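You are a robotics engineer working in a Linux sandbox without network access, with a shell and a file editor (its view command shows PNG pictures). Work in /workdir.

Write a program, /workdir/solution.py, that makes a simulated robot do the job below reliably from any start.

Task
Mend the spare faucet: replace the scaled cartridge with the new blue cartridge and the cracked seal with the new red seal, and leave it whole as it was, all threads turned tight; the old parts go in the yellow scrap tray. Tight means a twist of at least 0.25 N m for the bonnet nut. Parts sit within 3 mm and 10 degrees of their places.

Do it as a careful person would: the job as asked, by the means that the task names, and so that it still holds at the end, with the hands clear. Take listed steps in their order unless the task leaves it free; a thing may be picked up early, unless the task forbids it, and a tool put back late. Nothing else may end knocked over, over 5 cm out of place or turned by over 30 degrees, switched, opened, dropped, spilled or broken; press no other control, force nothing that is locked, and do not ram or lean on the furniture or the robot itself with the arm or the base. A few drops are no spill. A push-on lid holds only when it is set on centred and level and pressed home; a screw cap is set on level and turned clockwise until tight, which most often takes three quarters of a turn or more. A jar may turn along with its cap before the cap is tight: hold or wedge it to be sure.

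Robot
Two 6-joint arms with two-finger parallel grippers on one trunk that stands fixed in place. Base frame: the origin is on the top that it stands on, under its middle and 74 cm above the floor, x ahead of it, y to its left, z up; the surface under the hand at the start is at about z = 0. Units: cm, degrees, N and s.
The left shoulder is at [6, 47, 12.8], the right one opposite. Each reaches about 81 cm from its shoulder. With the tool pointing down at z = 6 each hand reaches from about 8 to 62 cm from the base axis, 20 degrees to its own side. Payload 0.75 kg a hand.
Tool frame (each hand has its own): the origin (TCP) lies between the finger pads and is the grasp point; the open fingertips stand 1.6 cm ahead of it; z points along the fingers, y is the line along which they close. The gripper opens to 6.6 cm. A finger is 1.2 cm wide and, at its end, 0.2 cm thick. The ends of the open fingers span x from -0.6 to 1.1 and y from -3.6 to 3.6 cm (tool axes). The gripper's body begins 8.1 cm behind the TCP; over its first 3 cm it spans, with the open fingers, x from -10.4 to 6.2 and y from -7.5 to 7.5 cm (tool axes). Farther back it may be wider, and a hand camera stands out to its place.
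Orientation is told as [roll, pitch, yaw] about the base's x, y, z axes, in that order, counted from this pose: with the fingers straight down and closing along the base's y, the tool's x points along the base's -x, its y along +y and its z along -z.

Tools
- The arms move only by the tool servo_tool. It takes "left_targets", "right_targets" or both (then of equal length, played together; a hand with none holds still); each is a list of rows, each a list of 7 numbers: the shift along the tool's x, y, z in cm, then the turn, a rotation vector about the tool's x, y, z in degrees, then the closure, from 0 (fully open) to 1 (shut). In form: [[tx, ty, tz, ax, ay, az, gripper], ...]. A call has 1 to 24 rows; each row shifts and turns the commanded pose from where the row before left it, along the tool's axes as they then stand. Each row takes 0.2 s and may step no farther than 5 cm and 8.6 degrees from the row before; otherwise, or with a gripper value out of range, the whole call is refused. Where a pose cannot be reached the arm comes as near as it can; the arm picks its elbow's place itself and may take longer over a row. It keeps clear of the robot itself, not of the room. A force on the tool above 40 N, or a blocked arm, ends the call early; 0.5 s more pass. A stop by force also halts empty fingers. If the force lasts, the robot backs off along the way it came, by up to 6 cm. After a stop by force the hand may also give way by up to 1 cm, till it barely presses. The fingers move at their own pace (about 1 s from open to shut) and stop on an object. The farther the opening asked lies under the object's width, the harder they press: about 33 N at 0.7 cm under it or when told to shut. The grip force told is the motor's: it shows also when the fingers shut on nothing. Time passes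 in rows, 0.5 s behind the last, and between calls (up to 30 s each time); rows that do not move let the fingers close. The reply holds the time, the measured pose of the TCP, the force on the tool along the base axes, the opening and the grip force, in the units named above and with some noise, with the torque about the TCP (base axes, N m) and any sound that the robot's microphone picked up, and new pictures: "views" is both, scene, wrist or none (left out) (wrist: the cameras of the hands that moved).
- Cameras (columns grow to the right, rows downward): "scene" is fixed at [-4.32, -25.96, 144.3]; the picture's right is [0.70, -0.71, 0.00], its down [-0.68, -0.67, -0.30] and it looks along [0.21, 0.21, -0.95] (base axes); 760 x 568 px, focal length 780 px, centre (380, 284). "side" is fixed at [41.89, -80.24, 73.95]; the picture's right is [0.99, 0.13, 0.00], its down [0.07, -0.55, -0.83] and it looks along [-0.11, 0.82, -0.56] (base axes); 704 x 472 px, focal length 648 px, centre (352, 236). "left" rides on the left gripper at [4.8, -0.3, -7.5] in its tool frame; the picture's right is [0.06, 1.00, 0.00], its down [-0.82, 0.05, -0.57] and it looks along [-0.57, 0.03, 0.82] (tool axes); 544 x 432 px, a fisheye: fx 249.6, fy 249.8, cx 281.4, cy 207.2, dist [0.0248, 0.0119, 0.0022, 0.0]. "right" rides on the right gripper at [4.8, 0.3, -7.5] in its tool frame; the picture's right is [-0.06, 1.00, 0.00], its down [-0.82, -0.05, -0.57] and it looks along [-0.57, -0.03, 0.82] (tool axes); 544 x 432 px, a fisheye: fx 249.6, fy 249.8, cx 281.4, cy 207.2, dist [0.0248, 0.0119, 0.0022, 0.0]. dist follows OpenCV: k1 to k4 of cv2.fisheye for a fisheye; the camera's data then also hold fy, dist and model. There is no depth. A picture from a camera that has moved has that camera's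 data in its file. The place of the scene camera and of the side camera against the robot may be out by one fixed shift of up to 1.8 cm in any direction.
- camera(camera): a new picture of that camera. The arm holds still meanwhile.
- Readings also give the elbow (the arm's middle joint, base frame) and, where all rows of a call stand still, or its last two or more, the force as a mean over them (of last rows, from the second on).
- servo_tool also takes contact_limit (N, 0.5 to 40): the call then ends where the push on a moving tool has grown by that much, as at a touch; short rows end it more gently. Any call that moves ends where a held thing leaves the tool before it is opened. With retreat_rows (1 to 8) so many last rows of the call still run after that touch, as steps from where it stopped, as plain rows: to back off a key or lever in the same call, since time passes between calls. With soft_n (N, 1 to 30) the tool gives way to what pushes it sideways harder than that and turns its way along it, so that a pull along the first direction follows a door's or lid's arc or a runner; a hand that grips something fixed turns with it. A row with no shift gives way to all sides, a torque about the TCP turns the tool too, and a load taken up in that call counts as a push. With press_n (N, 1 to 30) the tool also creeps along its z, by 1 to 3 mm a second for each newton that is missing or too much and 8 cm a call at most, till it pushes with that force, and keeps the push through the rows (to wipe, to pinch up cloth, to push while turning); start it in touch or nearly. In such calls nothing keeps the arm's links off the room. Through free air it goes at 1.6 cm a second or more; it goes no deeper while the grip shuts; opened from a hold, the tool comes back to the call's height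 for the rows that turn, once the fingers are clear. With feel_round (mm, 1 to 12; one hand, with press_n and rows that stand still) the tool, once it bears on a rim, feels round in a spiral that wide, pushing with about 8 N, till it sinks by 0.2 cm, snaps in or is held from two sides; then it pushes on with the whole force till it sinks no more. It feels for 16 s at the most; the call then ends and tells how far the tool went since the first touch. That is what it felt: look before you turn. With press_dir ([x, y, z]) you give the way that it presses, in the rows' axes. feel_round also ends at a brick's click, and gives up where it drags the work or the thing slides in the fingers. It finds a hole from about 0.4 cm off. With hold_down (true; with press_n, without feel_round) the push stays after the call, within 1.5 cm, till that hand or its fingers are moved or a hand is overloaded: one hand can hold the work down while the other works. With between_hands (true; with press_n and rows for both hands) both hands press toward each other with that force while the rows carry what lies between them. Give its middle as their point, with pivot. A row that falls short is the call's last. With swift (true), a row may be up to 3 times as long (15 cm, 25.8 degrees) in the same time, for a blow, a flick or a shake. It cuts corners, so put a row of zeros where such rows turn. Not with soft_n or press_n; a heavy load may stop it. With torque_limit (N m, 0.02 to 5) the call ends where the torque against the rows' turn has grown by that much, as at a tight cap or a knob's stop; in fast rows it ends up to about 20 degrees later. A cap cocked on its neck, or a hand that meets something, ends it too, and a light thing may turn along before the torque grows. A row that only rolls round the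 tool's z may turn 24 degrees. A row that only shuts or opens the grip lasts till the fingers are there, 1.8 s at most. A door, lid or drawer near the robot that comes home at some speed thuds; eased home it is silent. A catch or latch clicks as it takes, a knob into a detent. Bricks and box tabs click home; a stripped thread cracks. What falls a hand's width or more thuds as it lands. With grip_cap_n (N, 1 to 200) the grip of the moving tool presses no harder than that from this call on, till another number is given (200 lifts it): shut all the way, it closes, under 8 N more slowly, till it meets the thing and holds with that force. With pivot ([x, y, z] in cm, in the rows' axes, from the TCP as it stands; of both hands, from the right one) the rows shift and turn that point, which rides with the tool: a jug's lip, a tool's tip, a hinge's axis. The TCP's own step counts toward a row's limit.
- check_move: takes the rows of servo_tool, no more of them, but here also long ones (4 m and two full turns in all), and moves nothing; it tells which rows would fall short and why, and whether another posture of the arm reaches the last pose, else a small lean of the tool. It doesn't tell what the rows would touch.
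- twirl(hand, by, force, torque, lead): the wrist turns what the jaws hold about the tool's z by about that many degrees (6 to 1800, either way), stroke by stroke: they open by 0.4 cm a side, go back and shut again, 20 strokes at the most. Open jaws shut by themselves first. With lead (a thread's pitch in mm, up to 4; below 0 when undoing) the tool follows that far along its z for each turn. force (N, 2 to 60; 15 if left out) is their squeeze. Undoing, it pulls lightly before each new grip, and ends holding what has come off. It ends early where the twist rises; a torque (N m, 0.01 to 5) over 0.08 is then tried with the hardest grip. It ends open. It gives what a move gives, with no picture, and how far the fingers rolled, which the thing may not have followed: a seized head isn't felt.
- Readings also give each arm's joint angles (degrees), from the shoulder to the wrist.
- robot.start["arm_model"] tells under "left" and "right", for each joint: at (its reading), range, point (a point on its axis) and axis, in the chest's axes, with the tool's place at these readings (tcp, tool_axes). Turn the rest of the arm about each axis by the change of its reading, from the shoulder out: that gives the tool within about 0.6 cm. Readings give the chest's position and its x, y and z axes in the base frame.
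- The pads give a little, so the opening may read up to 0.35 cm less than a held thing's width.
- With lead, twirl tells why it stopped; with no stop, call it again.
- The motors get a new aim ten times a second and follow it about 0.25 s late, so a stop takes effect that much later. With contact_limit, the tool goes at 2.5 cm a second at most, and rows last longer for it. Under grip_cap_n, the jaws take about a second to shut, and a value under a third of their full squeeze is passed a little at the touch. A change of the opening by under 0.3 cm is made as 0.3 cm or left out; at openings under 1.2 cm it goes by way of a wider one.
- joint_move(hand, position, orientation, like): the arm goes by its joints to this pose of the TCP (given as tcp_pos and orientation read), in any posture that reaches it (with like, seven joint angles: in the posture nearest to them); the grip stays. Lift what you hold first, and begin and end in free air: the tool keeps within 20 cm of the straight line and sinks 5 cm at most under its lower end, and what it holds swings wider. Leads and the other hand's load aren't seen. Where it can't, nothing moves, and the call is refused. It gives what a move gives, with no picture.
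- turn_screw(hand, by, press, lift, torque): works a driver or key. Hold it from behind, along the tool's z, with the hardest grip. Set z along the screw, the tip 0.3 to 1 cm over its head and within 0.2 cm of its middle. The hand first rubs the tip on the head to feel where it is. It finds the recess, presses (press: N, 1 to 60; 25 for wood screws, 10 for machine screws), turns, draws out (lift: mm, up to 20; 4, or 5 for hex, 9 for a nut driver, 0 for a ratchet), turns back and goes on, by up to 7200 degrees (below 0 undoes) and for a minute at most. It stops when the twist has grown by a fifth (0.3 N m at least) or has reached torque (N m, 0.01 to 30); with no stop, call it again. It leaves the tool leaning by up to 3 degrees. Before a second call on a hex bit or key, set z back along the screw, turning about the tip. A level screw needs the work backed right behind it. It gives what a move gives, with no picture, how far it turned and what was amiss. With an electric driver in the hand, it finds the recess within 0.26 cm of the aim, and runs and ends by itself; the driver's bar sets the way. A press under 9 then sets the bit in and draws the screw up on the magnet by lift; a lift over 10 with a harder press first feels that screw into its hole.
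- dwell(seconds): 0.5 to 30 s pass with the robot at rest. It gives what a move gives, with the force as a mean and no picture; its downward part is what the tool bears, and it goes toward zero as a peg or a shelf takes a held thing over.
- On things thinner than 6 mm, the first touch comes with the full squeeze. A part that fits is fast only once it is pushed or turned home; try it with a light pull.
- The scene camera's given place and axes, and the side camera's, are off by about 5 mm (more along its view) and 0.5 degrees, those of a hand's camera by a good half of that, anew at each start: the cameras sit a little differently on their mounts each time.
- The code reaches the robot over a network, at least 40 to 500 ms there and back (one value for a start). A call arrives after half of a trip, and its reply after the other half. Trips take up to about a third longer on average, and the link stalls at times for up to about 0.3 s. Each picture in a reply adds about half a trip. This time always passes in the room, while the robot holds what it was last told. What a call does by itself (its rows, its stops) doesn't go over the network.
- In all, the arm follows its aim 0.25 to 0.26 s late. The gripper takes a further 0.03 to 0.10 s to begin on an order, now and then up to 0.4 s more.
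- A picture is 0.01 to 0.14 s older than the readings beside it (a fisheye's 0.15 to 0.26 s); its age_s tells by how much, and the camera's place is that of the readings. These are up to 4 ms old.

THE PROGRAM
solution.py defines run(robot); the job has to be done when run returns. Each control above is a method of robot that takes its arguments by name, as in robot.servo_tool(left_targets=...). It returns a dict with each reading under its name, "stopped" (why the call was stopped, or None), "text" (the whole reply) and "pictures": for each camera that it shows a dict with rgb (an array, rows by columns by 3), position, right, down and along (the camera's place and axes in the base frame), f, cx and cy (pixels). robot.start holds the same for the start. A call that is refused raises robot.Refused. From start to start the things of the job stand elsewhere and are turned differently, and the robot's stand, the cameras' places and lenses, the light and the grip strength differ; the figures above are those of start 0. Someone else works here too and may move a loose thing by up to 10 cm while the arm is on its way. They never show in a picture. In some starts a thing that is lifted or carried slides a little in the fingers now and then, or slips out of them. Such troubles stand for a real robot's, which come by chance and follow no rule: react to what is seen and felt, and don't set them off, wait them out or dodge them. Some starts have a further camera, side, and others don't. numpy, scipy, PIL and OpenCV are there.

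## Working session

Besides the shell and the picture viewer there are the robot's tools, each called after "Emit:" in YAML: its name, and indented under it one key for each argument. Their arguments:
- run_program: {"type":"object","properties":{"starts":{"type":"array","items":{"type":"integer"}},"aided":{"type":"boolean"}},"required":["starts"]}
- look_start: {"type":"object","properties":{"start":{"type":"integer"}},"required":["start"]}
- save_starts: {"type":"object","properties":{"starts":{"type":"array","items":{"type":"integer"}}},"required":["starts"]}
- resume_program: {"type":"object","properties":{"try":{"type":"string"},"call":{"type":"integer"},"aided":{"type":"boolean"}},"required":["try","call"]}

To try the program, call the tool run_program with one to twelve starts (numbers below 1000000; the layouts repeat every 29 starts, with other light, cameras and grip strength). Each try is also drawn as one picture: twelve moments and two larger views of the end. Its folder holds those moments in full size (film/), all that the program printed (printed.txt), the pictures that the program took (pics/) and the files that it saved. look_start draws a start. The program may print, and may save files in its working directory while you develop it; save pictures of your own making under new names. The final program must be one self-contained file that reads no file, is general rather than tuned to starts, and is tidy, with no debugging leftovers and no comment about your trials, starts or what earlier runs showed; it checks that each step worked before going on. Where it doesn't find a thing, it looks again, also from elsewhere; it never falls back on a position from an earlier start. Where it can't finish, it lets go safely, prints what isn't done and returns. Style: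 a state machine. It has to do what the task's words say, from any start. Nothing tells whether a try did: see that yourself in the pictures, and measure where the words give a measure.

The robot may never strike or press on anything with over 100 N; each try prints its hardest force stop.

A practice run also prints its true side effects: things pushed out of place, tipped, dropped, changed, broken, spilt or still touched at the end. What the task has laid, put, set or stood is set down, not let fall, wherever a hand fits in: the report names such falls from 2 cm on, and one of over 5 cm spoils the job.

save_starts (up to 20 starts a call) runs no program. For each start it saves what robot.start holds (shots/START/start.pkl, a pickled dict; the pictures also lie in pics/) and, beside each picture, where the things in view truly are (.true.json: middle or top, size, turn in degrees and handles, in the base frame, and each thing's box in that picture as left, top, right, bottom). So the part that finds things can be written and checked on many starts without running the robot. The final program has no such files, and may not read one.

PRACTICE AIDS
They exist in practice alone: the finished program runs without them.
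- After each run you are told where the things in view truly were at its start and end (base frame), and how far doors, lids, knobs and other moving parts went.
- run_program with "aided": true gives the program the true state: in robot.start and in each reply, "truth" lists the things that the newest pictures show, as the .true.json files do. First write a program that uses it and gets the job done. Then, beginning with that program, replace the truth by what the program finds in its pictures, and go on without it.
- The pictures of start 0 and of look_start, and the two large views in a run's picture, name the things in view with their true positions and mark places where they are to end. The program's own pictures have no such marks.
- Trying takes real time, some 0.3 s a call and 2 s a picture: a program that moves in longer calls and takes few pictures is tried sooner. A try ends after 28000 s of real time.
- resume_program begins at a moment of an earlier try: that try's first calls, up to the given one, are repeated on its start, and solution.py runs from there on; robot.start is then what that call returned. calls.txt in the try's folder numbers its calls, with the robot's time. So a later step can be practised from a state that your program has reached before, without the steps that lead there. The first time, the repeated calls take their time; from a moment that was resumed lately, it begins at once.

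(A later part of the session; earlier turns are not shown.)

```bash
cd /workdir && wc -l src/*.py && cat build.py && cat src/a_base.py
```

```text
  281 src/a_base.py
  143 src/b_solids.py
  147 src/c_board.py
  281 src/d_arm.py
  259 src/e_bench.py
  382 src/f_hand.py
  299 src/g_job.py
 1792 total
import sys,glob,re
# build.py dev <extra file> | final
mode=sys.argv[1]; parts=[open(f).read() for f in sorted(glob.glob('/workdir/src/*.py'))]
if mode!='final':
    parts.insert(1,open('/workdir/dev_head.py').read())
    for f in sys.argv[2:]: parts.append('\n\n'+open(f).read())
src=''.join(parts)
if mode=='final': src=''.join(l for l in src.splitlines(True) if '# DEV' not in l)
compile(src,'solution.py','exec')
open('/workdir/solution.py' if mode!='lib' else '/workdir/lib.py','w').write(src)
"""Mends the spare faucet: strips it, scraps the old seal and cartridge, fits the new ones and builds it up again.

The hand cameras find everything by fitting the parts' known shapes to picture edges. Lengths are in cm."""
import copy
import re
from collections import Counter, namedtuple

import cv2
import numpy as np
from scipy.spatial import cKDTree

UP = np.array([0.0, 0.0, 1.0])
FULL_OPEN = 6.6


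class Trouble(Exception):
    """A step did not work out."""


# ---------------------------------------------------------------- geometry

def vec(*values):
    return np.array(values, float)


def rot(v):
    return cv2.Rodrigues(np.asarray(v, float))[0]


def rot_vector(R):
    return cv2.Rodrigues(np.ascontiguousarray(R))[0].ravel()


def rot_y(degrees):
    return rot([0, np.radians(degrees), 0])


def rot_z(degrees):
    return rot([0, 0, np.radians(degrees)])


def nearest_rotation(M):
    u, _, v = np.linalg.svd(M)
    return u @ v


def unit(v):
    return v / (np.linalg.norm(v, axis=-1, keepdims=True) + 1e-9)


def wrap(degrees, period=360):
    return (degrees + period / 2) % period - period / 2


def bearing(v):
    return np.degrees(np.arctan2(v[1], v[0]))


def level_length(v):
    return np.hypot(v[..., 0], v[..., 1])


def grid(*axes):
    return np.stack(np.meshgrid(*axes, indexing="ij"), -1).reshape(-1, len(axes)).astype(float)


def attitude(heading, lean=0.0):
    """Tool axes: fingers down, their tips swung by `lean` toward `heading`, the jaws closing level."""
    return rot_z(heading) @ rot_y(-lean) @ np.diag([-1.0, 1.0, -1.0])


class Pose(namedtuple("Pose", "p R")):
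    """A position and three axes."""

    def __matmul__(self, other):
        return Pose(self.place(other.p), self.R @ other.R)

    def inverse(self):
        return Pose(-self.p @ self.R, self.R.T)

    def place(self, points):
        return points @ self.R.T + self.p

    def local(self, points):
        return (points - self.p) @ self.R

    def plus(self, shift):
        return Pose(self.p + shift, self.R)

    def changed(self, change):
        return Pose(self.p + change[:3], rot(change[3:]) @ self.R)

    def change_from(self, other):
        return np.r_[self.p - other.p, rot_vector(self.R @ other.R.T)]

    def at_height(self, z):
        return Pose(vec(self.p[0], self.p[1], z), self.R)

    def back(self, distance):
        return self.plus(-distance * self.R[:, 2])

    @property
    def yaw(self):
        return bearing(self.R[:, 1]) - 90

    @property
    def tilt(self):
        return np.degrees(np.arccos(np.clip(self.R[2, 2], -1, 1)))


def upright(x=0.0, y=0.0, z=0.0, yaw=0.0):
    return Pose(vec(x, y, z), rot_z(yaw))


def read_pose(reply, side):
    roll, pitch, yaw = reply[side + "_orientation"]
    return Pose(vec(*reply[side + "_tcp_pos"]), rot_z(yaw) @ rot_y(pitch) @ rot([np.radians(roll), 0, 0]) @ attitude(0))


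class Kinematics:
    """The arm's six turning joints, as robot.start describes them."""
    JOINTS = [0, 1, 3, 4, 5, 6]

    def __init__(self, start, side):
        model = start["arm_model"][side]
        chest = np.array(start["chest position"])
        self.home = np.radians(model["at"])[self.JOINTS]
        self.limits = np.radians(model["range"])[self.JOINTS]
        self.points = np.array(model["point"])[self.JOINTS] + chest
        self.axes = unit(np.array(model["axis"])[self.JOINTS])
        self.tool = Pose(np.array(model["tcp"]) + chest, nearest_rotation(np.array(model["tool_axes"]).T))

    def forward(self, q):
        """The tool's pose and its Jacobian."""
        R, t, axes, points = np.eye(3), np.zeros(3), np.empty((6, 3)), np.empty((6, 3))
        for i in range(6):
            axes[i], points[i] = R @ self.axes[i], R @ self.points[i] + t
            R = R @ rot(self.axes[i] * (q[i] - self.home[i]))
            t = points[i] - R @ self.points[i]
        pose = Pose(t, R) @ self.tool
        return pose, np.vstack([np.cross(axes, pose.p - points).T, axes.T])

    def inverse(self, pose, q):
        """Joint angles near q for a pose, and by how much they miss it."""
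        q, scale = np.array(q, float), vec(1, 1, 1, 20, 20, 20)
        for _ in range(30):
            now, J = self.forward(q)
            miss, J = scale * pose.change_from(now), scale[:, None] * J
            if np.abs(miss).max() < 2e-3:
                break
            step = np.linalg.solve(J.T @ J + 0.3 * np.eye(6), J.T @ miss)
            q += step * min(1.0, 0.4 / np.abs(step).max())
            q[2] = max(q[2], np.radians(14))
        return q, np.linalg.norm(miss)


# ---------------------------------------------------------------- pictures

def sample(image, uv):
    """Bilinear values of a picture at pixel positions of any shape; zero outside it."""
    flat = uv.reshape(-1, 2)
    table = np.zeros((-(-max(len(flat), 1) // 1024) * 1024, 2), np.float32)
    table[:len(flat)] = np.clip(flat, -9, 9999)
    out = cv2.remap(image, table.reshape(-1, 1024, 2), None, cv2.INTER_LINEAR)
    return out.reshape(-1, *image.shape[2:])[:len(flat)].reshape(*uv.shape[:-1], *image.shape[2:])


def profiles(image, uv, normal, steps):
    return sample(image, uv[:, None] + steps[None, :, None] * normal[:, None])


def peak_centre(strength, steps):
    """Where along each profile its strongest rise lies, to a fraction of a pixel."""
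    top = np.maximum(strength - 0.4 * strength.max(1, keepdims=True), 0) * (strength > 0)
    return (top * steps).sum(1) / (top.sum(1) + 1e-6)


# One finger's corners in the tool frame, y counted outward from its pad: back, tip, tip, pad's edge.
FINGER = np.array([[1.108, 1.6, -0.501], [0.876, 0.0, 1.614], [-0.161, 0.0, 1.617], [-0.722, 0.052, -1.141]])


class View:
    """One picture, the maps drawn from it, and its camera (axes: right, down, along)."""

    def __init__(self, picture):
        axes = np.array([picture["right"], picture["down"], picture["along"]], float).T
        self.pose = Pose(vec(*picture["position"]), nearest_rotation(axes))
        self.focal = vec(picture["f"], picture.get("fy", picture["f"]))
        self.centre = vec(picture["cx"], picture["cy"]) - 0.5
        self.dist = picture.get("dist")
        self.rgb = np.asarray(picture["rgb"], np.float32)
        self.crisp, self.soft = (cv2.GaussianBlur(self.rgb, (0, 0), blur) for blur in (0.7, 1.0))
        red, green, blue = cv2.split(self.soft)
        self.value = np.maximum(np.maximum(red, green), blue)
        self.warmth = (red - blue) / (red + blue + 20)
        level = np.percentile(self.value[::6, ::6], 85)
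        dark = (self.value < 22) | ((self.value < 0.3 * level) & (self.warmth < 0.25))
        self.lit = 1 - cv2.dilate(dark.astype(np.uint8), np.ones((5, 5), np.uint8)).astype(np.float32)
        gx, gy = (cv2.Sobel(self.soft, -1, *way, scale=0.125) for way in ((1, 0), (0, 1)))
        xx, yy, xy = (cv2.GaussianBlur((a * b).sum(-1), (0, 0), 0.8) for a, b in ((gx, gx), (gy, gy), (gx, gy)))
        self.noise = max(1.0, 1.5 * float(np.sqrt(np.percentile((xx + yy)[::4, ::4], 55))))
        self.grain = np.dstack([xx - yy, 2 * xy]) / (xx + yy + (1.5 * self.noise) ** 2)[..., None]
        self.clear = np.ones_like(self.value)

    def posed(self, pose):
        """The same picture, with the camera's pose given in another frame."""
        other = copy.copy(self)
        other.pose = pose
        return other

    def mask_hand(self, mount, width):
        """Leaves out the fingers and the dark corners; `mount` is the camera's pose in the tool frame."""
        cv2.circle(self.clear, tuple(int(v) for v in self.centre), 480, 0.0, 400)
        for sign in (-1, 1):
            back, tip, heel, root = self.posed(mount).project((FINGER + [0, width / 2, 0]) * [1, sign, 1])
            shape = np.int32([back, tip, heel, root, 5 * root - 4 * heel, back + [600 * sign, 600], back + [600 * sign, 0]])
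            cv2.fillPoly(self.clear, [shape], 0.0)
            cv2.polylines(self.clear, [shape], True, 0.0, 6)

    def _bend(self, angle):
        k, a = self.dist, angle * angle
        return 1 + a * (k[0] + a * (k[1] + a * (k[2] + a * k[3])))

    def project(self, points):
        X = self.pose.local(points)
        if self.dist is None:
            return X[..., :2] / np.maximum(X[..., 2:], 1e-3) * self.focal + self.centre
        radius = level_length(X) + 1e-9
        angle = np.arctan2(radius, X[..., 2])
        return X[..., :2] * (angle * self._bend(angle) / radius)[..., None] * self.focal + self.centre

    def at_height(self, uv, z):
        """Where the rays through these pixels meet a level plane."""
        m = (np.asarray(uv, float) - self.centre) / self.focal
        radius = np.linalg.norm(m, axis=-1, keepdims=True) + 1e-9
        angle = np.arctan(radius)
        for _ in range(0 if self.dist is None else 8):
            angle = radius / self._bend(angle)
        rays = np.concatenate([m * np.sin(angle) / radius, np.cos(angle)], -1) @ self.pose.R.T
        return self.pose.p + rays * (z - self.pose.p[2]) / np.minimum(rays[..., 2:], -1e-3)

    def slope(self, points):
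        """Pixels of the points, and how they move for each cm of shift."""
        uv = self.project(points)
        return uv, np.stack([self.project(points + 1e-3 * e) - uv for e in np.eye(3)], -1) * 1e3

    def edge_frame(self, points, tangents, outward):
        """Pixels of edge points, their outward normals in the picture, and how far they move along these per cm."""
        uv, slope = self.slope(points)
        along = unit(np.einsum("nij,nj->ni", slope, tangents))
        normal = np.c_[along[:, 1], -along[:, 0]]
        normal *= np.where(np.einsum("ni,nij,nj->n", normal, slope, outward) < 0, -1, 1)[:, None]
        return uv, normal, np.einsum("ni,nij->nj", normal, slope)


def fit_mount(view, width):
    """For a view posed in the tool frame: the camera position at which the fingers' outline fits, and how well."""
    points, tangents, outward = [], [], []
    for sign in (-1, 1):
        corner = (FINGER + [0, width / 2, 0]) * [1, sign, 1]
        for a, b, t, out in ((1, 0, np.linspace(0.12, 1, 14), [1, 0, 1]), (1, 2, np.linspace(0.2, 0.8, 8), [0, -sign, 0]),
                             (2, 3, np.linspace(0.08, 1, 14), [0, -sign, 0])):
            points.append(corner[a] + t[:, None] * (corner[b] - corner[a]))
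            tangents.append(np.tile(corner[b] - corner[a], (len(t), 1)))
            outward.append(np.tile(out, (len(t), 1)))
    points, tangents, outward = np.vstack(points), np.vstack(tangents), np.vstack(outward)
    normal, (uv, slope) = view.edge_frame(points, tangents, outward)[1], view.slope(points)
    span = np.arange(-0.8, 0.81, 0.08)
    shifts = grid(span, span, span[::2])
    moved = uv + (shifts @ slope.reshape(-1, 3).T).reshape(len(shifts), -1, 2)
    level = np.log(view.value + 15)
    inner = sample(level, moved - 2.5 * normal)
    score = np.clip(sample(level, moved + 2.5 * normal) - inner, -0.3, 0.7).sum(1) - 0.5 * inner.sum(1)
    shift, steps = shifts[score.argmax()], np.arange(-4, 4.1, 0.5)
    for scale in (2.0, 0.8, 0.8):
        uv, normal, gain = view.edge_frame(points + shift, tangents, outward)
        grey = profiles(view.rgb, uv, normal, steps).mean(-1)
        miss = peak_centre(grey[:, 2:] - grey[:, :-2], steps[1:-1])
        weight = np.clip((grey[:, -3:] - grey[:, :3]).mean(1) / 25, 0, 1) ** 2 / (1 + (miss / scale) ** 2)
        shift = shift + np.linalg.solve(gain.T @ (gain * weight[:, None]) + np.eye(3), gain.T @ (weight * miss))
    return view.pose.p - shift, weight.mean()
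```

```bash
cd /workdir && cat src/d_arm.py
```

```text
# ---------------------------------------------------------------- one arm

FINGERTIPS = grid([-0.2, 0.9], [-4.0, 4.0], [1.6])
HAND_CORNERS = vec([0.5, -6.0, -0.9], [0.5, 6.0, -0.9], [6.4, 0, -7.0], [-10.4, 0, -8.1])
HAND_BODY = grid([-10.4, 6.2], [-7.5, 7.5], [-8.1, -20])


def falls_short(text):
    return any(float(cm) > 1.0 or float(turn) > 3 for cm, turn in re.findall(r"short by ([\d.]+) cm and ([\d.]+) deg", text))


class Arm:
    """Moves one hand in the work frame. It keeps an estimate of how the true pose differs from
    the one read (an offset for each joint and one for the shoulder), renewed by the pictures."""
    FRICTION = np.radians([0.15, 0.7, 0.35, 0.22, 0.2, 0.3])
    PLAY = np.radians([0.2, 0.3, 0.3, 0.7, 0.7, 1.2])
    INWARD = 75  # how far the shoulder may swing toward the trunk

    def __init__(self, robot, side, frame, bench):
        self.robot, self.side, self.frame, self.bench = robot, side, frame, bench
        self.kin = Kinematics(robot.start, side)
        self.sign = 1 if side == "left" else -1
        self.easy = self.kin.limits + np.radians([4, -4])
        self.easy[0, 1], self.easy[2, 0], self.easy[4, 0] = np.radians([self.INWARD + 1, 15, 5])
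        self.error = np.zeros(9)
        self.doubt = np.diag(np.r_[np.radians([1.0, 0.7, 0.7, 2.5, 2.5, 2.5]), 2.0, 2.0, 0.5] ** 2)
        self.strain = np.zeros(6)
        self.closure, self.held, self.held_width, self.heard = 0.0, None, 0.0, ""
        self.mounts = []
        self._read(robot.start)
        self.seen_at = self.q

    def _read(self, reply):
        self.reply = reply
        rough = np.radians(reply[self.side + "_joint angles"])[Kinematics.JOINTS]
        self.q = self.kin.inverse(read_pose(reply, self.side), rough)[0]
        self.width = reply[self.side + "_width"]

    def pose(self, q=None):
        return self.frame.inverse() @ self.kin.forward((self.q if q is None else q) + self.error[:6])[0].plus(self.error[6:])

    def jacobian(self):
        J = self.kin.forward(self.q + self.error[:6])[1]
        return np.vstack([self.frame.R.T @ J[:3], self.frame.R.T @ J[3:]])

    def solve(self, pose, near):
        q, miss = self.kin.inverse((self.frame @ pose).plus(-self.error[6:]), near + self.error[:6])
        return q - self.error[:6], miss

    def shoulder(self):
        return self.frame.local(self.kin.points[1] + self.error[6:])

    def outward(self, p):
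        """The heading from the shoulder to a point."""
        return bearing(p - self.shoulder())

    def rolled(self):
        """The wrist's roll, counted anticlockwise from above."""
        return self.sign * np.degrees(self.q[5])

    def twist(self, pose):
        """About how far the wrist is rolled in a pose."""
        return wrap(pose.yaw - self.outward(pose.back(20).p))

    def posture(self, pose):
        """Joint angles for a pose, with the elbow up and the wrist bent down, and by how much they miss it."""
        q = self.kin.home.copy()
        q[0] = self.kin.axes[0, 2] * np.radians(self.outward(pose.back(20).p) + self.frame.yaw)
        q[5] = self.sign * np.radians(self.twist(pose))
        return self.solve(pose, q)

    def reaches(self, pose, spare=4):
        """Tells whether the arm takes the pose with so many degrees to spare in each joint."""
        q, miss = self.posture(pose)
        return miss < 0.05 and np.degrees(np.minimum(q - self.easy[:, 0], self.easy[:, 1] - q).min()) > spare

    def eased(self, pose):
        """The pose, leaned outward if the arm needs that to reach it."""
        across = rot_z(self.outward(pose.p)) @ vec(0, -1, 0)
        leaned = (Pose(pose.p, rot(np.radians(lean) * across) @ pose.R) for lean in (0, 7, 14, 22, 30))
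        return next(filter(self.reaches, leaned), pose)

    def may_pass(self, poses):
        """Tells whether the joints can follow through these poses and the robot lets them."""
        try:
            self.path(poses, 4.0)
        except Trouble:
            return False
        last, q, rows = self.kin.forward(self.q)[0], self.q, []
        for pose in poses:
            q = self.solve(pose, q)[0]
            step = last.inverse() @ self.kin.forward(q)[0]
            rows.append([float(v) for v in (*step.p, *np.degrees(rot_vector(step.R)), self.closure)])
            last = last @ step
        text = self.robot.check_move(**{self.side + "_targets": rows})["text"]
        NCALL[0] += 1; dbg("  check", poses[-1].p, text[:300])  # DEV
        return not falls_short(text)

    # ---- moving

    def send(self, rows, **options):
        """One call of the servo; tells whether it ran to its end."""
        rows = [[float(v) for v in row] for row in rows]
        self._read(self.robot.servo_tool(**{self.side + "_targets": rows}, **options))
        logged(self, rows, options)  # DEV
        self.heard += " ".join(line for line in self.reply["text"].splitlines() if line.startswith("heard"))
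        part, stopped = self.held, self.reply["stopped"] or ""
        if part and (self.width < 0.6 * self.held_width or "left the tool" in stopped):
            part.pose, part.where, self.held = self.pose() @ part.pose, None, None
            raise Trouble("the %s slipped from the hand" % part.name)
        return not stopped and not falls_short(self.reply["text"])

    def still(self, count):
        return [[0] * 6 + [self.closure]] * count

    def path(self, poses, step):
        """Joint angles along straight lines through the poses, one set for each row."""
        last, q, joints = self.pose(), self.q, []
        for pose in poses:
            change = pose.change_from(last)
            count = int(np.ceil(max(np.linalg.norm(change[:3]) / step, np.degrees(np.linalg.norm(change[3:])) / 7.5, 1)))
            for t in np.arange(1, count + 1) / count:
                q, miss = self.solve(last.changed(t * change), q)
                joints.append(q)
            beyond = np.abs(q - self.kin.limits.mean(1)) > np.ptp(self.kin.limits, axis=1) / 2
            if miss > 1.0 or beyond.any() or q[0] > max(np.radians(self.INWARD), self.q[0] + 0.01):
                raise Trouble("the %s hand does not reach %s" % (self.side, np.round(pose.p, 1)))
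            last = pose
        return joints

    def follow(self, joints, look=False, touching=False, **options):
        """Runs through joint angles, aiming past each by what the joint's friction holds back.
        With `touching`, what it falls short by is taken as strain that the next move undoes."""
        aim, rows, last = self.kin.forward(self.q + self.strain)[0], [], self.q
        lead = np.clip(self.strain, -self.FRICTION, self.FRICTION)
        for q in joints:
            moving = np.abs(q - last) > np.radians(0.04)
            lead, last = np.where(moving, np.sign(q - last) * self.FRICTION, lead), np.where(moving, q, last)
            step = aim.inverse() @ self.kin.forward(last + lead)[0]
            turn, aim = rot_vector(step.R), aim @ step
            parts = int(max(np.linalg.norm(step.p) / 4.95, np.degrees(np.linalg.norm(turn)) / 8.55)) + 1
            rows += [[*step.p @ rot(turn * k / parts) / parts, *np.degrees(turn / parts), self.closure] for k in range(parts)]
        rows += self.still(2 * look)
        self.strain = np.zeros(6)
        for k in range(0, len(rows), 24):
            if not self.send(rows[k:k + 24], **options, **({"views": "wrist"} if look and k + 24 >= len(rows) else {})):
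                return False
        strain = last + lead - self.q
        self.strain = strain if touching else np.clip(strain, -self.FRICTION, self.FRICTION)
        return True

    def move(self, *poses, step=4.0, look=False):
        """Goes through the poses; with `look` it returns a view from the last one."""
        for _ in range(2):
            if self.follow(self.path(poses, step), look):
                return self.look(self.reply["pictures"][self.side]) if look else None
            if "left the tool" not in (self.reply["stopped"] or ""):
                break
        raise Trouble("the %s hand was held up on its way" % self.side)

    def route(self, goal):
        """Poses that lead up over all that stands in the way, across with the joints turning evenly, and down."""
        now, things = self.pose(), self.bench.obstacles()
        load = np.vstack([FINGERTIPS, HAND_CORNERS] + ([self.held.pose.place(self.held.points)] if self.held else []))
        way = np.vstack([np.linspace(now.p, goal.p, 8)] + [self.pose(q).p for q in np.linspace(self.q, self.posture(goal)[0], 12)])
        top = things[level_length(things[:, None] - way).min(1) < 13, 2].max(initial=6) + 0.8

        def lifted(pose):
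            height = top - (load @ pose.R[2]).min()
            return self.eased(pose.at_height(height)) if height > pose.p[2] + 0.2 else pose

        first, last = lifted(now), lifted(goal)
        start, end = self.solve(first, self.q)[0], self.posture(last)[0]
        count = int((np.degrees(np.abs(end - start)) / [20, 30, 30, 40, 40, 60]).max()) + 1
        across = [lifted(self.pose(q)) for q in np.linspace(start, end, count + 1)[1:-1]]
        return [first] * (first is not now) + across + [last] * (last is not goal) + [goal]

    def travel(self, goal, look=False):
        return self.move(*self.route(goal), look=look)

    def rest(self):
        """Withdraws to the arm's own side."""
        now = self.frame @ self.pose()
        if now.p[1] * self.sign < 38 or now.p[2] < 22:
            self.travel(self.frame.inverse() @ Pose(vec(24, 42 * self.sign, 26), attitude(0)))

    def settle(self, pose, tolerance=0.07, depth=0.15, tries=4):
        """Corrects the pose by small steps, sparing the shoulder, which sticks most."""
        scale = vec(tolerance, tolerance, depth, *np.radians([1.0, 1.0, 1.2]))
        for _ in range(tries):
            miss, J = pose.change_from(self.pose()) / scale, self.jacobian() / scale[:, None]
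            dbg("  settle", miss[:3] * scale[:3], np.degrees(miss[3:] * scale[3:]))  # DEV
            if np.abs(miss).max() <= 1:
                break
            step = np.linalg.lstsq(J * [1, 0, 1, 1, 1, 1], miss, rcond=None)[0]
            if not self.follow([self.q + (step if np.abs(J @ step - miss).max() < 0.6 else np.linalg.solve(J, miss))]):
                raise Trouble("the %s hand was held up" % self.side)

    def nod(self, rise, **options):
        """Rises or sinks by the shoulder alone. At the faucet's height that keeps the hand truest to its line."""
        step = np.eye(6)[1] * rise / self.jacobian()[2, 1]
        self.follow([self.q + t * step for t in np.linspace(0, 1, 2 + int(abs(rise) / 0.3))[1:]], **options)

    def sink(self, pose, stride=0.9):
        """Goes down to the pose in short stages, or till something holds the hand up; returns how far it stays above."""
        for _ in range(14):
            before = self.pose().p[2]
            stage = max(pose.p[2], before - stride)
            if before - stage < 0.08:
                break
            self.follow(self.path([pose.at_height(stage)], 0.35), touching=True, contact_limit=22)
            dbg("  sink", pose.at_height(stage).p - self.pose().p)  # DEV
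            if before - self.pose().p[2] < 0.4 * (before - stage):
                break
        if np.any(np.abs(self.strain) > 1.3 * self.FRICTION):
            self.follow([self.q])
        return self.pose().p[2] - pose.p[2]

    def press(self, force, **options):
        self.send(self.still(7), press_n=force, press_dir=[float(v) for v in -UP @ self.pose().R], **options)
        self.strain = np.zeros(6)

    def grip(self, width, **options):
        self.closure = float(np.clip(1 - width / FULL_OPEN, 0, 1))
        self.send(self.still(1), **options)
        return self.width

    def roll(self, angle, pace=23.9, look=False, **options):
        """Rolls the wrist to an angle; tells whether it got there."""
        turn = self.rolled() - angle
        count = int(abs(turn) / pace) + 1
        rows = [[0, 0, 0, 0, 0, turn / count, self.closure]] * count + self.still(2 * look)
        shown = {"views": "wrist"} if look else {}
        return all(self.send(rows[k:k + 24], **options, **shown) for k in range(0, len(rows), 24))

    # ---- seeing

    def look(self, picture=None):
        """A view posed in the work frame, whose landmarks have renewed the arm's error and the faucet's place."""
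        if picture is None:
            reply = self.robot.camera(camera=self.side)
            logged_picture(self, reply)  # DEV
            picture = reply["pictures"][self.side]
        view = View(picture)
        given = read_pose(self.reply, self.side).inverse() @ view.pose
        if self.held is None and len(self.mounts) < 7 and self.width > 3:
            position, quality = fit_mount(view.posed(given), self.width)
            self.mounts += [position] * int(quality > 0.3 or not self.mounts)
            self.mount = Pose(np.median(self.mounts, 0), given.R)
            dbg("  mount", self.side, position, round(quality, 2), self.width)  # DEV
        view.mask_hand(self.mount, self.width)
        travel = np.abs(self.q - self.seen_at)
        drift = np.r_[0.6 * np.minimum(travel, self.PLAY) + np.radians(0.03), [0.01 + 0.05 * travel[:3].max()] * 3]
        self.doubt, self.seen_at = self.doubt + np.diag(drift ** 2), self.q
        view.pose = self.pose() @ self.mount
        view.marks = self._use_landmarks(view) if view.pose.p[2] > 14 else np.zeros(3)
        view.pose = self.pose() @ self.mount
        logged_look(self, view, picture)  # DEV
        return view

    def _use_landmarks(self, view):
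        J, hand = self.jacobian(), self.pose()
        A = np.block([[J[:3] + np.cross(J[3:].T, view.pose.p - hand.p).T, self.frame.R.T], [J[3:], np.zeros((3, 3))]])
        spread = A @ self.doubt @ A.T
        cover = self.bench.loose_bulk() + (self.held.bulk(hand) if self.held else Solid())
        camera, faucet, told, marks = fit_landmarks(view, spread, self.bench.faucet, cover)
        change = camera.change_from(view.pose)
        surprise = change @ np.linalg.solve(spread + np.diag(np.r_[[0.1] * 3, np.radians([0.3] * 3)] ** 2), change)
        dbg("  marks", self.side, marks, "change", change[:3], np.degrees(change[3:]), "surprise %.1f" % surprise)  # DEV
        if marks.sum() < 30:
            return np.zeros(3)
        if surprise > 25:
            self.doubt = self.doubt + np.diag(np.r_[self.PLAY, 0.1, 0.1, 0.1] ** 2)
            return np.zeros(3)
        self.error = self.error + self.doubt @ A.T @ np.linalg.solve(spread, change)
        self.doubt = np.linalg.inv(np.linalg.inv(self.doubt) + A.T @ told @ A)
        if marks[1:].sum() > 20:
            self.bench.faucet = faucet
        return marks
```

```bash
cd /workdir && cat src/f_hand.py
```

```text
# ---------------------------------------------------------------- handling the parts

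def clearance(tool, opening, things):
    """How far the points stay from the hand, taken as boxes (x from, x to, half width, z from, z to),
    and how far its body stays from the board and from the leaflet that leans behind that."""
    half = opening / 2
    x0, x1, wide, z0, z1 = vec([-0.5, 1.0, half + 0.8, 0.6, 1.6], [-0.8, 1.2, half + 1.8, -0.9, 0.6],
                               [-1.5, 1.8, half + 3.0, -2.8, -0.9], [-2.5, 2.5, half + 4.2, -8.1, -2.8],
                               [2.5, 6.4, 2.2, -8.1, -7.0], [-10.4, 6.2, 7.5, -18.0, -8.1]).T
    x, y, z = tool.local(things[level_length(things - tool.p) < 16]).T[..., None]
    gaps = np.maximum([np.maximum(x0 - x, x - x1), np.abs(y) - wide, np.maximum(z0 - z, z - z1)], 0)
    floor, wall = tool.place(HAND_CORNERS)[:, 2] - BOARD[4], BOARD[1] + 3 - tool.place(HAND_BODY) @ vec(1, 0, -0.35)
    return min(np.sqrt((gaps ** 2).sum(0).min(initial=99)), floor.min(), wall.min())


class Hand(Arm):
    """An arm that finds, takes, sets down and fits parts."""

    def lean(self):
        """How far the tool has to lean to reach over the faucet."""
        return float(np.clip(20 + 1.8 * (level_length(self.bench.faucet.p - self.shoulder()) - 55), 20, 36))

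    def facing(self):
        return self.outward(self.bench.faucet.p) - self.bench.faucet.yaw

    def hover(self, tool):
        return next((tool.back(distance) for distance in (8.5, 6.5) if self.reaches(tool.back(distance))), tool.back(4.5))

    def choose(self, options, opening, but=None, merits=None, spare=4):
        """Each option is a list of tool poses. Returns the index of the one with the most room and the least twist
        among those that the arm can reach, or None."""
        things = self.bench.obstacles(but)
        rooms = np.array([min(clearance(tool, opening, things) for tool in tools) for tools in options])
        twists = np.array([max(abs(self.twist(tool)) for tool in tools) for tools in options])
        ranks = np.minimum(rooms, 1.5) - 0.005 * twists + (0 if merits is None else np.array(merits))
        refusals = 0
        for k in np.argsort(-ranks):
            tools = options[k]
            if rooms[k] > 0.1 and refusals < 12 and all(self.reaches(tool.back(up), spare) for tool in tools for up in (0, 5)):
                if self.may_pass(self.route(tools[0].back(5)) + tools[:1]):
                    dbg("  chose", k, "of", len(options), "room %.1f twist %.0f" % (rooms[k], twists[k]))  # DEV
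                    return k
                refusals += 1
        return None

    # ---- looking

    def overlook(self, p, distance, turn=0):
        """A view down onto a place."""
        tools = [Pose(vec(p[0], p[1], 2), attitude(self.outward(p) + turn + swing, lean)).back(distance + more)
                 for more in (0, 5, 10) for lean in (10, 25, 40) for swing in (0, -30, 30, -60, 60)]
        k = self.choose([[tool] for tool in tools], FULL_OPEN + 3, merits=-0.1 * np.arange(len(tools)))
        if k is None:
            raise Trouble("the %s hand gets no view of %s" % (self.side, np.round(p[:2])))
        return self.travel(tools[k], look=True)

    def over_faucet(self):
        """A view of the faucet from close above."""
        tool = self.bench.axis() @ Pose(UP * 16, attitude(self.facing(), self.lean()))
        view = self.travel(tool.back(4), look=True)
        self.renew(view)
        return view

    def renew(self, view):
        """Sights the held part and the faucet."""
        if self.held:
            self.bench.sight_held(view, self)
        if not self.bench.sight_faucet(view, self.held.bulk(self.pose()) if self.held else Solid()):
            raise Trouble("the faucet is not seen where it was")

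    def find(self, part):
        """Looks for a part where it was last, then round about from two sides, then over this hand's side of the bench."""
        bench, last = self.bench, [part.pose.place(part.middle)] if part.pose else []
        note("find " + part.name, self)  # DEV
        self.closure = 0.0
        if last and level_length(last[0] - bench.faucet.p) < 7:
            foot, share = bench.gauge(self.over_faucet(), part, part.seat, bench.top(), slack=3.0)
            if share > 0.4:
                part.where, part.pose = "faucet", upright(z=foot)
                return
        if last and self.confirm(part, last[0]):
            return
        areas = [vec(x, y * self.sign, 0) for x, y in ((0, 18), (-14, 20), (-4, 34), (-14, 0), (8, 0), (0, -16))]
        for centre, turn in [(p, turn) for p in last for turn in (-40, 40)] + [(p, 0) for p in areas]:
            view = self.overlook(centre, 22, turn)
            leads = bench.tinted_spots([view], part) if part.new else []
            if any(self.confirm(part, lead) for lead in leads):
                return
            pose, share = bench.search(view, part, centre, 12)
            if share > 0.3 and self.confirm(part, pose.place(part.middle)):
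                return
        raise Trouble("the %s is not to be found" % part.name)

    def confirm(self, part, p):
        pose, share = self.bench.search(self.overlook(p, 9 + part.height), part, p, 3)
        if share > 0.45:
            part.where, part.pose = "loose", pose
        return share > 0.45

    def find_tray(self):
        tray = self.bench.tray
        for centre, turn in [(tray.pose.p, turn) for turn in (0, 50) if tray.pose] + [(vec(x, 20, 0), 0) for x in (6, -6)]:
            if self.bench.search_tray(self.overlook(centre, 19, turn)):
                return
        raise Trouble("the tray is not to be found")

    def find_lug(self, part):
        """Looks at a standing cartridge from two sides till its lug stands out, and turns the part's pose to it."""
        votes = {}
        for yaw in (0, 90):
            tools = [part.pose @ part.grasp(yaw + heading, lean).back(distance)
                     for distance in (3.5, 6) for lean in (25, 15) for heading in (90, 270)]
            k = self.choose([[tool] for tool in tools], part.opening, part, -0.3 * np.arange(len(tools)))
            if k is not None:
                self.closure = 1 - part.opening / FULL_OPEN
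                view = self.travel(tools[k], look=True)
                self.sight(view, part)
                vote = self.bench.sight_lug(view, part.pose @ upright(yaw=yaw))
                votes[yaw + 180 * (vote < 0)] = abs(vote)
                if abs(vote) > 0.35:
                    break
        part.pose = part.pose @ upright(yaw=max(votes, key=votes.get, default=0))

    def sight(self, view, part):
        """Renews the place of a part that the hand is making for."""
        if part.where == "faucet":
            self.renew(view)
        elif not self.bench.sight_loose(view, part):
            part.where = None
            raise Trouble("the %s is not where it was" % part.name)

    # ---- taking and setting down

    def off_ground(self, tool):
        """The pose, raised as far as it takes to keep the fingertips out of the ground."""
        tips = tool.place(FINGERTIPS * [1, 0, 1])
        return tool.plus(max(self.bench.ground(tips[0]) - tips[:, 2].min(), 0) * UP)

    def choose_grasp(self, part, grasps):
        """The best of the grasps for a loose part, or None."""
        tools = [self.off_ground(part.pose @ grasp) for grasp in grasps]
        k = self.choose([[tool] for tool in tools], part.opening, part)
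        return None if k is None else part.pose.inverse() @ tools[k]

    def approach(self, part, grasp):
        """Brings the open hand to a grasp, sighting the part twice on the way."""
        self.closure = 1 - part.opening / FULL_OPEN
        self.sight(self.travel(self.hover(self.bench.pose_of(part) @ grasp), look=True), part)
        self.sight(self.move((self.bench.pose_of(part) @ grasp).back(2.8), look=True), part)
        self.move(self.bench.pose_of(part) @ grasp, step=1.0)
        self.settle(self.bench.pose_of(part) @ grasp, 0.12)

    def seize(self, part, grasp, least, most):
        """Shuts the hand, which then holds the part if the width is within these bounds. Returns the width."""
        pose, nominal = self.bench.pose_of(part), grasp.inverse()
        shift = self.pose().local(pose.p) - nominal.p
        width = self.grip(0, grip_cap_n=part.squeeze)
        note("seized " + part.name, self)  # DEV
        if least < width < most:
            part.where, part.pose = "hand", nominal.plus(shift * [1, 0, 1])
            part.up, part.detour, part.wanted = pose.R[2], False, []
            self.held, self.held_width = part, width
        else:
            self.grip(part.opening)
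        return width

    def take(self, part, grasp):
        if grasp is None:
            part.where = None
            raise Trouble("the %s hand cannot get at the %s" % (self.side, part.name))
        width = part.grip()[1]
        try:
            self.approach(part, grasp)
            self.seize(part, grasp, width - 0.6, width + 0.4)
        finally:
            if part.where == "loose":
                part.where = None
        if self.held is None:
            part.where, part.pose = None, self.bench.pose_of(part)
            self.move(self.pose().back(4))
            raise Trouble("the %s was missed" % part.name)

    def peel(self, seal, cartridge):
        """Lifts a seal off the cartridge, which is just as wide. The leaning pads pinch its rim with their lower
        edges beyond its middle; so they pass the cartridge still farther out, where that is narrower."""
        bench, R = self.bench, attitude(self.facing(), max(self.lean(), 30))
        outward = rot_z(self.facing())[:, 0]
        grasp = Pose(0.58 * outward + seal.height * UP - R @ PAD_EDGE, R)
        self.approach(seal, grasp)
        for _ in range(6):
            self.renew(self.look())
            self.settle(bench.pose_of(seal) @ grasp, 0.08)
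            stood, start = seal.pose, self.pose()
            width = self.seize(seal, grasp, 2.42, 2.87)
            if self.held is None:
                beyond = np.sqrt(max(2.95 ** 2 - width ** 2, 0)) / 2
                grasp = grasp.plus(np.clip(0.58 - beyond, -0.35, 0.35) * outward)
                continue
            for _ in range(3):
                if self.pose().p[2] < start.p[2] + 1.3:
                    self.nod(start.p[2] + 1.8 - self.pose().p[2])
            view = self.look()
            bench.sight_held(view, self)
            foot, share = bench.gauge(view, cartridge, cartridge.seat, cartridge.seat + 1.8, seal.bulk(self.pose()))
            if foot - cartridge.seat < 0.5 * (self.pose().p[2] - start.p[2]) or share < 0.2:
                return self.pull_off()
            self.nod(start.p[2] - self.pose().p[2] - 0.2)
            self.release("faucet")
            seal.pose, grasp = stood, grasp.plus(0.12 * outward)
        raise Trouble("the %s does not come off alone" % seal.name)

    def carried(self):
        return self.pose() @ self.held.pose

    def raise_by(self, height, step=0.7):
        view = self.move(self.pose().plus(height * UP), step=step, look=True)
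        self.bench.sight_held(view, self)
        return view

    def pull_off(self):
        """Draws the held part straight up off the faucet."""
        self.raise_by(self.bench.top() + 1.0 - self.carried().p[2])
        note("pulled off", self)  # DEV

    def release(self, where):
        """Opens the hand; the part stays on the faucet or loose."""
        part, pose, self.held = self.held, self.carried(), None
        part.where, part.pose = where, upright(z=self.bench.axis().local(pose.p)[2]) if where == "faucet" else pose
        self.grip(part.opening)

    def choose_place(self, spots, grasps):
        """The best pose for the held part on one of the spots at which all these grasps can be made, or None."""
        part, bench = self.held, self.bench
        stance, things = part.stance(part.up), cKDTree(bench.obstacles()[:, :2])
        others = np.array([bench.faucet.p] + [other.pose.p for other in bench.at("loose")])
        places, merits = [], []
        for p in spots:
            for swing in range(-150, 151, 30):
                place = upright(*p, self.outward(p) + swing - (stance @ grasps[-1]).yaw) @ stance
                points = place.place(part.points)
                room = things.query(points[:, :2])[0].min()
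                on_table = not inside(BOARD, points, -0.6).any()
                if room > 0.6 and (bench.in_tray(points).all() if bench.in_tray(p) else on_table or inside(BOARD, points, 0.3).all()):
                    places.append(place)
                    apart, far = level_length(others - p).min(), level_length(p - self.shoulder())
                    merits.append(0.5 * min(room, 2.0) + 0.04 * min(apart, 12) - 0.05 * max(far - 44, 0) - 2 * on_table)
        options = [[self.off_ground(place @ grasp) for grasp in grasps] for place in places]
        k = self.choose(options, part.opening, merits=merits, spare=10) if places else None
        return None if k is None else places[k]

    def put(self, spots):
        """Sets the held part down on the best of the spots."""
        part, bench = self.held, self.bench
        grasp = part.pose.inverse()
        plans = [[grasp, wanted] for wanted in part.wanted] + [[grasp]]
        place = next(filter(None, (self.choose_place(spots, grasps) for grasps in plans)), None)
        if place is None:
            raise Trouble("there is no room to set the %s down" % part.name)
        view = self.travel(self.eased((place @ grasp).plus(7 * UP)), look=True)
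        bench.sight_held(view, self)
        if bench.in_tray(place.p):
            place = bench.tray.pose.inverse() @ place
            if not bench.sight_loose(view, bench.tray):
                raise Trouble("the tray is not where it was")
            place = bench.tray.pose @ place
        bench.snags.append(place.place(part.middle))
        tool = self.off_ground(place @ part.pose.inverse())
        self.move(tool.plus(0.9 * UP), step=2.0)
        self.settle(tool.plus(0.9 * UP), 0.25, 0.4, tries=2)
        if self.sink(tool.plus(-0.4 * UP), 0.65) > 1.1:
            raise Trouble("the %s does not come down on its spot" % part.name)
        note("down " + part.name, self)  # DEV
        bench.snags.pop()
        self.release("loose")
        part.pose = place.plus((part.pose.p - place.p) * [1, 1, 0])
        if not bench.sight_loose(self.move(self.pose().back(5), step=2.0, look=True), part, 0.3):
            part.where = None

    # ---- fitting

    def fitting(self, foot):
        """The tool's pose that holds the part upright on the faucet's axis, with its foot at this height."""
        held = self.held.pose.inverse()
        return self.bench.axis() @ upright(z=foot, yaw=0 if self.held.symmetry else self.facing() - held.yaw) @ held

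    def foot(self):
        """The height of the held part's foot on the faucet, by a new view."""
        self.renew(self.look())
        return self.bench.axis().local(self.carried().p)[2]

    def centre(self, foot, tolerance):
        self.renew(self.move(self.fitting(foot), step=1.2, look=True))
        for _ in range(3):
            miss = self.bench.axis().local(self.carried().p)
            dbg("  centre", foot, miss)  # DEV
            if level_length(miss) < tolerance:
                break
            self.settle(self.fitting(foot), 0.6 * tolerance, 0.2, tries=3)
            self.renew(self.look())

    def fit(self):
        """Lowers the held part onto the faucet till it has gone in."""
        part, clear = self.held, self.bench.top() + 0.7
        aside = self.fitting(clear + 0.5)
        self.renew(self.travel(aside.plus(4 * unit((self.shoulder() - aside.p) * [1, 1, 0])), look=True))
        for foot in np.arange(clear, part.entry + 1.0, -3.3):
            self.centre(foot, 0.2)
        self.centre(part.entry + 0.45, 0.08)
        self.nod(-1.25, touching=True, contact_limit=22)
        note("nodded " + part.name, self)  # DEV
        self.sink(self.fitting(part.sunk - 0.9))
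        note("sunk " + part.name, self)  # DEV
        for options in (dict(force=8), dict(force=12, feel_round=4), None):
            if self.foot() < part.sunk:
                return
            if options:
                self.press(**options)
                note("pressed %s" % options, self)  # DEV
        raise Trouble("the %s does not go onto the faucet" % part.name)

    def tamp(self, part, opening, force):
        """Presses a part home from above with the fingertips. They give way outward under the load,
        the less so the more upright they are."""
        spot = rot_z(self.facing()) @ vec(-0.007 * force, 0, part.pose.p[2] + part.height)

        def touching(lean, height):
            R = attitude(self.facing(), lean)
            return self.bench.axis() @ Pose(spot + height * UP - R @ TIP, R)

        lean = next((lean for lean in range(0, 36, 4) if self.reaches(touching(lean, 1.5), 6)), 36)
        self.renew(self.move(self.pose().at_height(touching(lean, 1.5).p[2]), touching(lean, 1.2), step=1.5, look=True))
        self.grip(opening, grip_cap_n=200)
        self.settle(touching(lean, 0.6), 0.12, 0.35)
        self.nod(touching(lean, -0.2).p[2] - self.pose().p[2], contact_limit=22)
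        self.press(force)
        note("tamped %s %d" % (part.name, force), self)  # DEV
        self.move(self.eased(self.pose().plus((1.5 + force / 12) * UP)), step=0.7)
        note("unloaded", self)  # DEV
        self.closure = 0.0

    def seated(self, part):
        """Backs off, and tells whether the part shows at its seat."""
        foot, share = self.bench.gauge(self.over_faucet(), part, part.seat, part.sunk + 0.6)
        if share > 0.3:
            part.pose = upright(z=foot)
        return abs(foot - part.seat) < 0.25 if share > 0.3 else None

    # ---- turning the nut

    def above_nut(self):
        """Poses from which the hand comes down round the nut, straightening as it goes."""
        return [self.bench.axis() @ Pose(UP * z, attitude(self.facing(), lean)) for z, lean in ((18.5, 15), (15.0, 4), (12.6, 0))]

    def enter_nut(self):
        self.closure = 1 - self.bench.nut.opening / FULL_OPEN
        self.renew(self.travel(self.above_nut()[0], look=True))
        self.move(*self.above_nut()[1:], step=1.5)

    def leave_nut(self):
        self.grip(self.bench.nut.opening)
        self.roll(0)
        self.move(*self.above_nut()[1::-1], step=1.5)

    def regrip_nut(self, angle):
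        """Opens, rolls the wrist to the angle, centres it and grips anew; returns the height of the nut's foot."""
        nut = self.bench.nut
        if self.closure > 0.99:
            self.grip(nut.opening)
        if not self.roll(angle, look=True):
            raise Trouble("the hand does not roll freely round the nut")
        view = self.look(self.reply["pictures"][self.side])
        self.renew(view)
        foot, share = self.bench.gauge(view, nut, nut.pose.p[2], nut.pose.p[2])
        if share > 0.3:
            nut.pose = upright(z=foot)
        self.settle(Pose(self.above_nut()[2].p, attitude(self.pose().yaw)), 0.1, 0.3, tries=2)
        if abs(self.grip(0, grip_cap_n=200) + 0.1 - nut.width) > 0.5:
            raise Trouble("the nut is not between the fingers")
        note("regripped", self)  # DEV
        return nut.pose.p[2]
```

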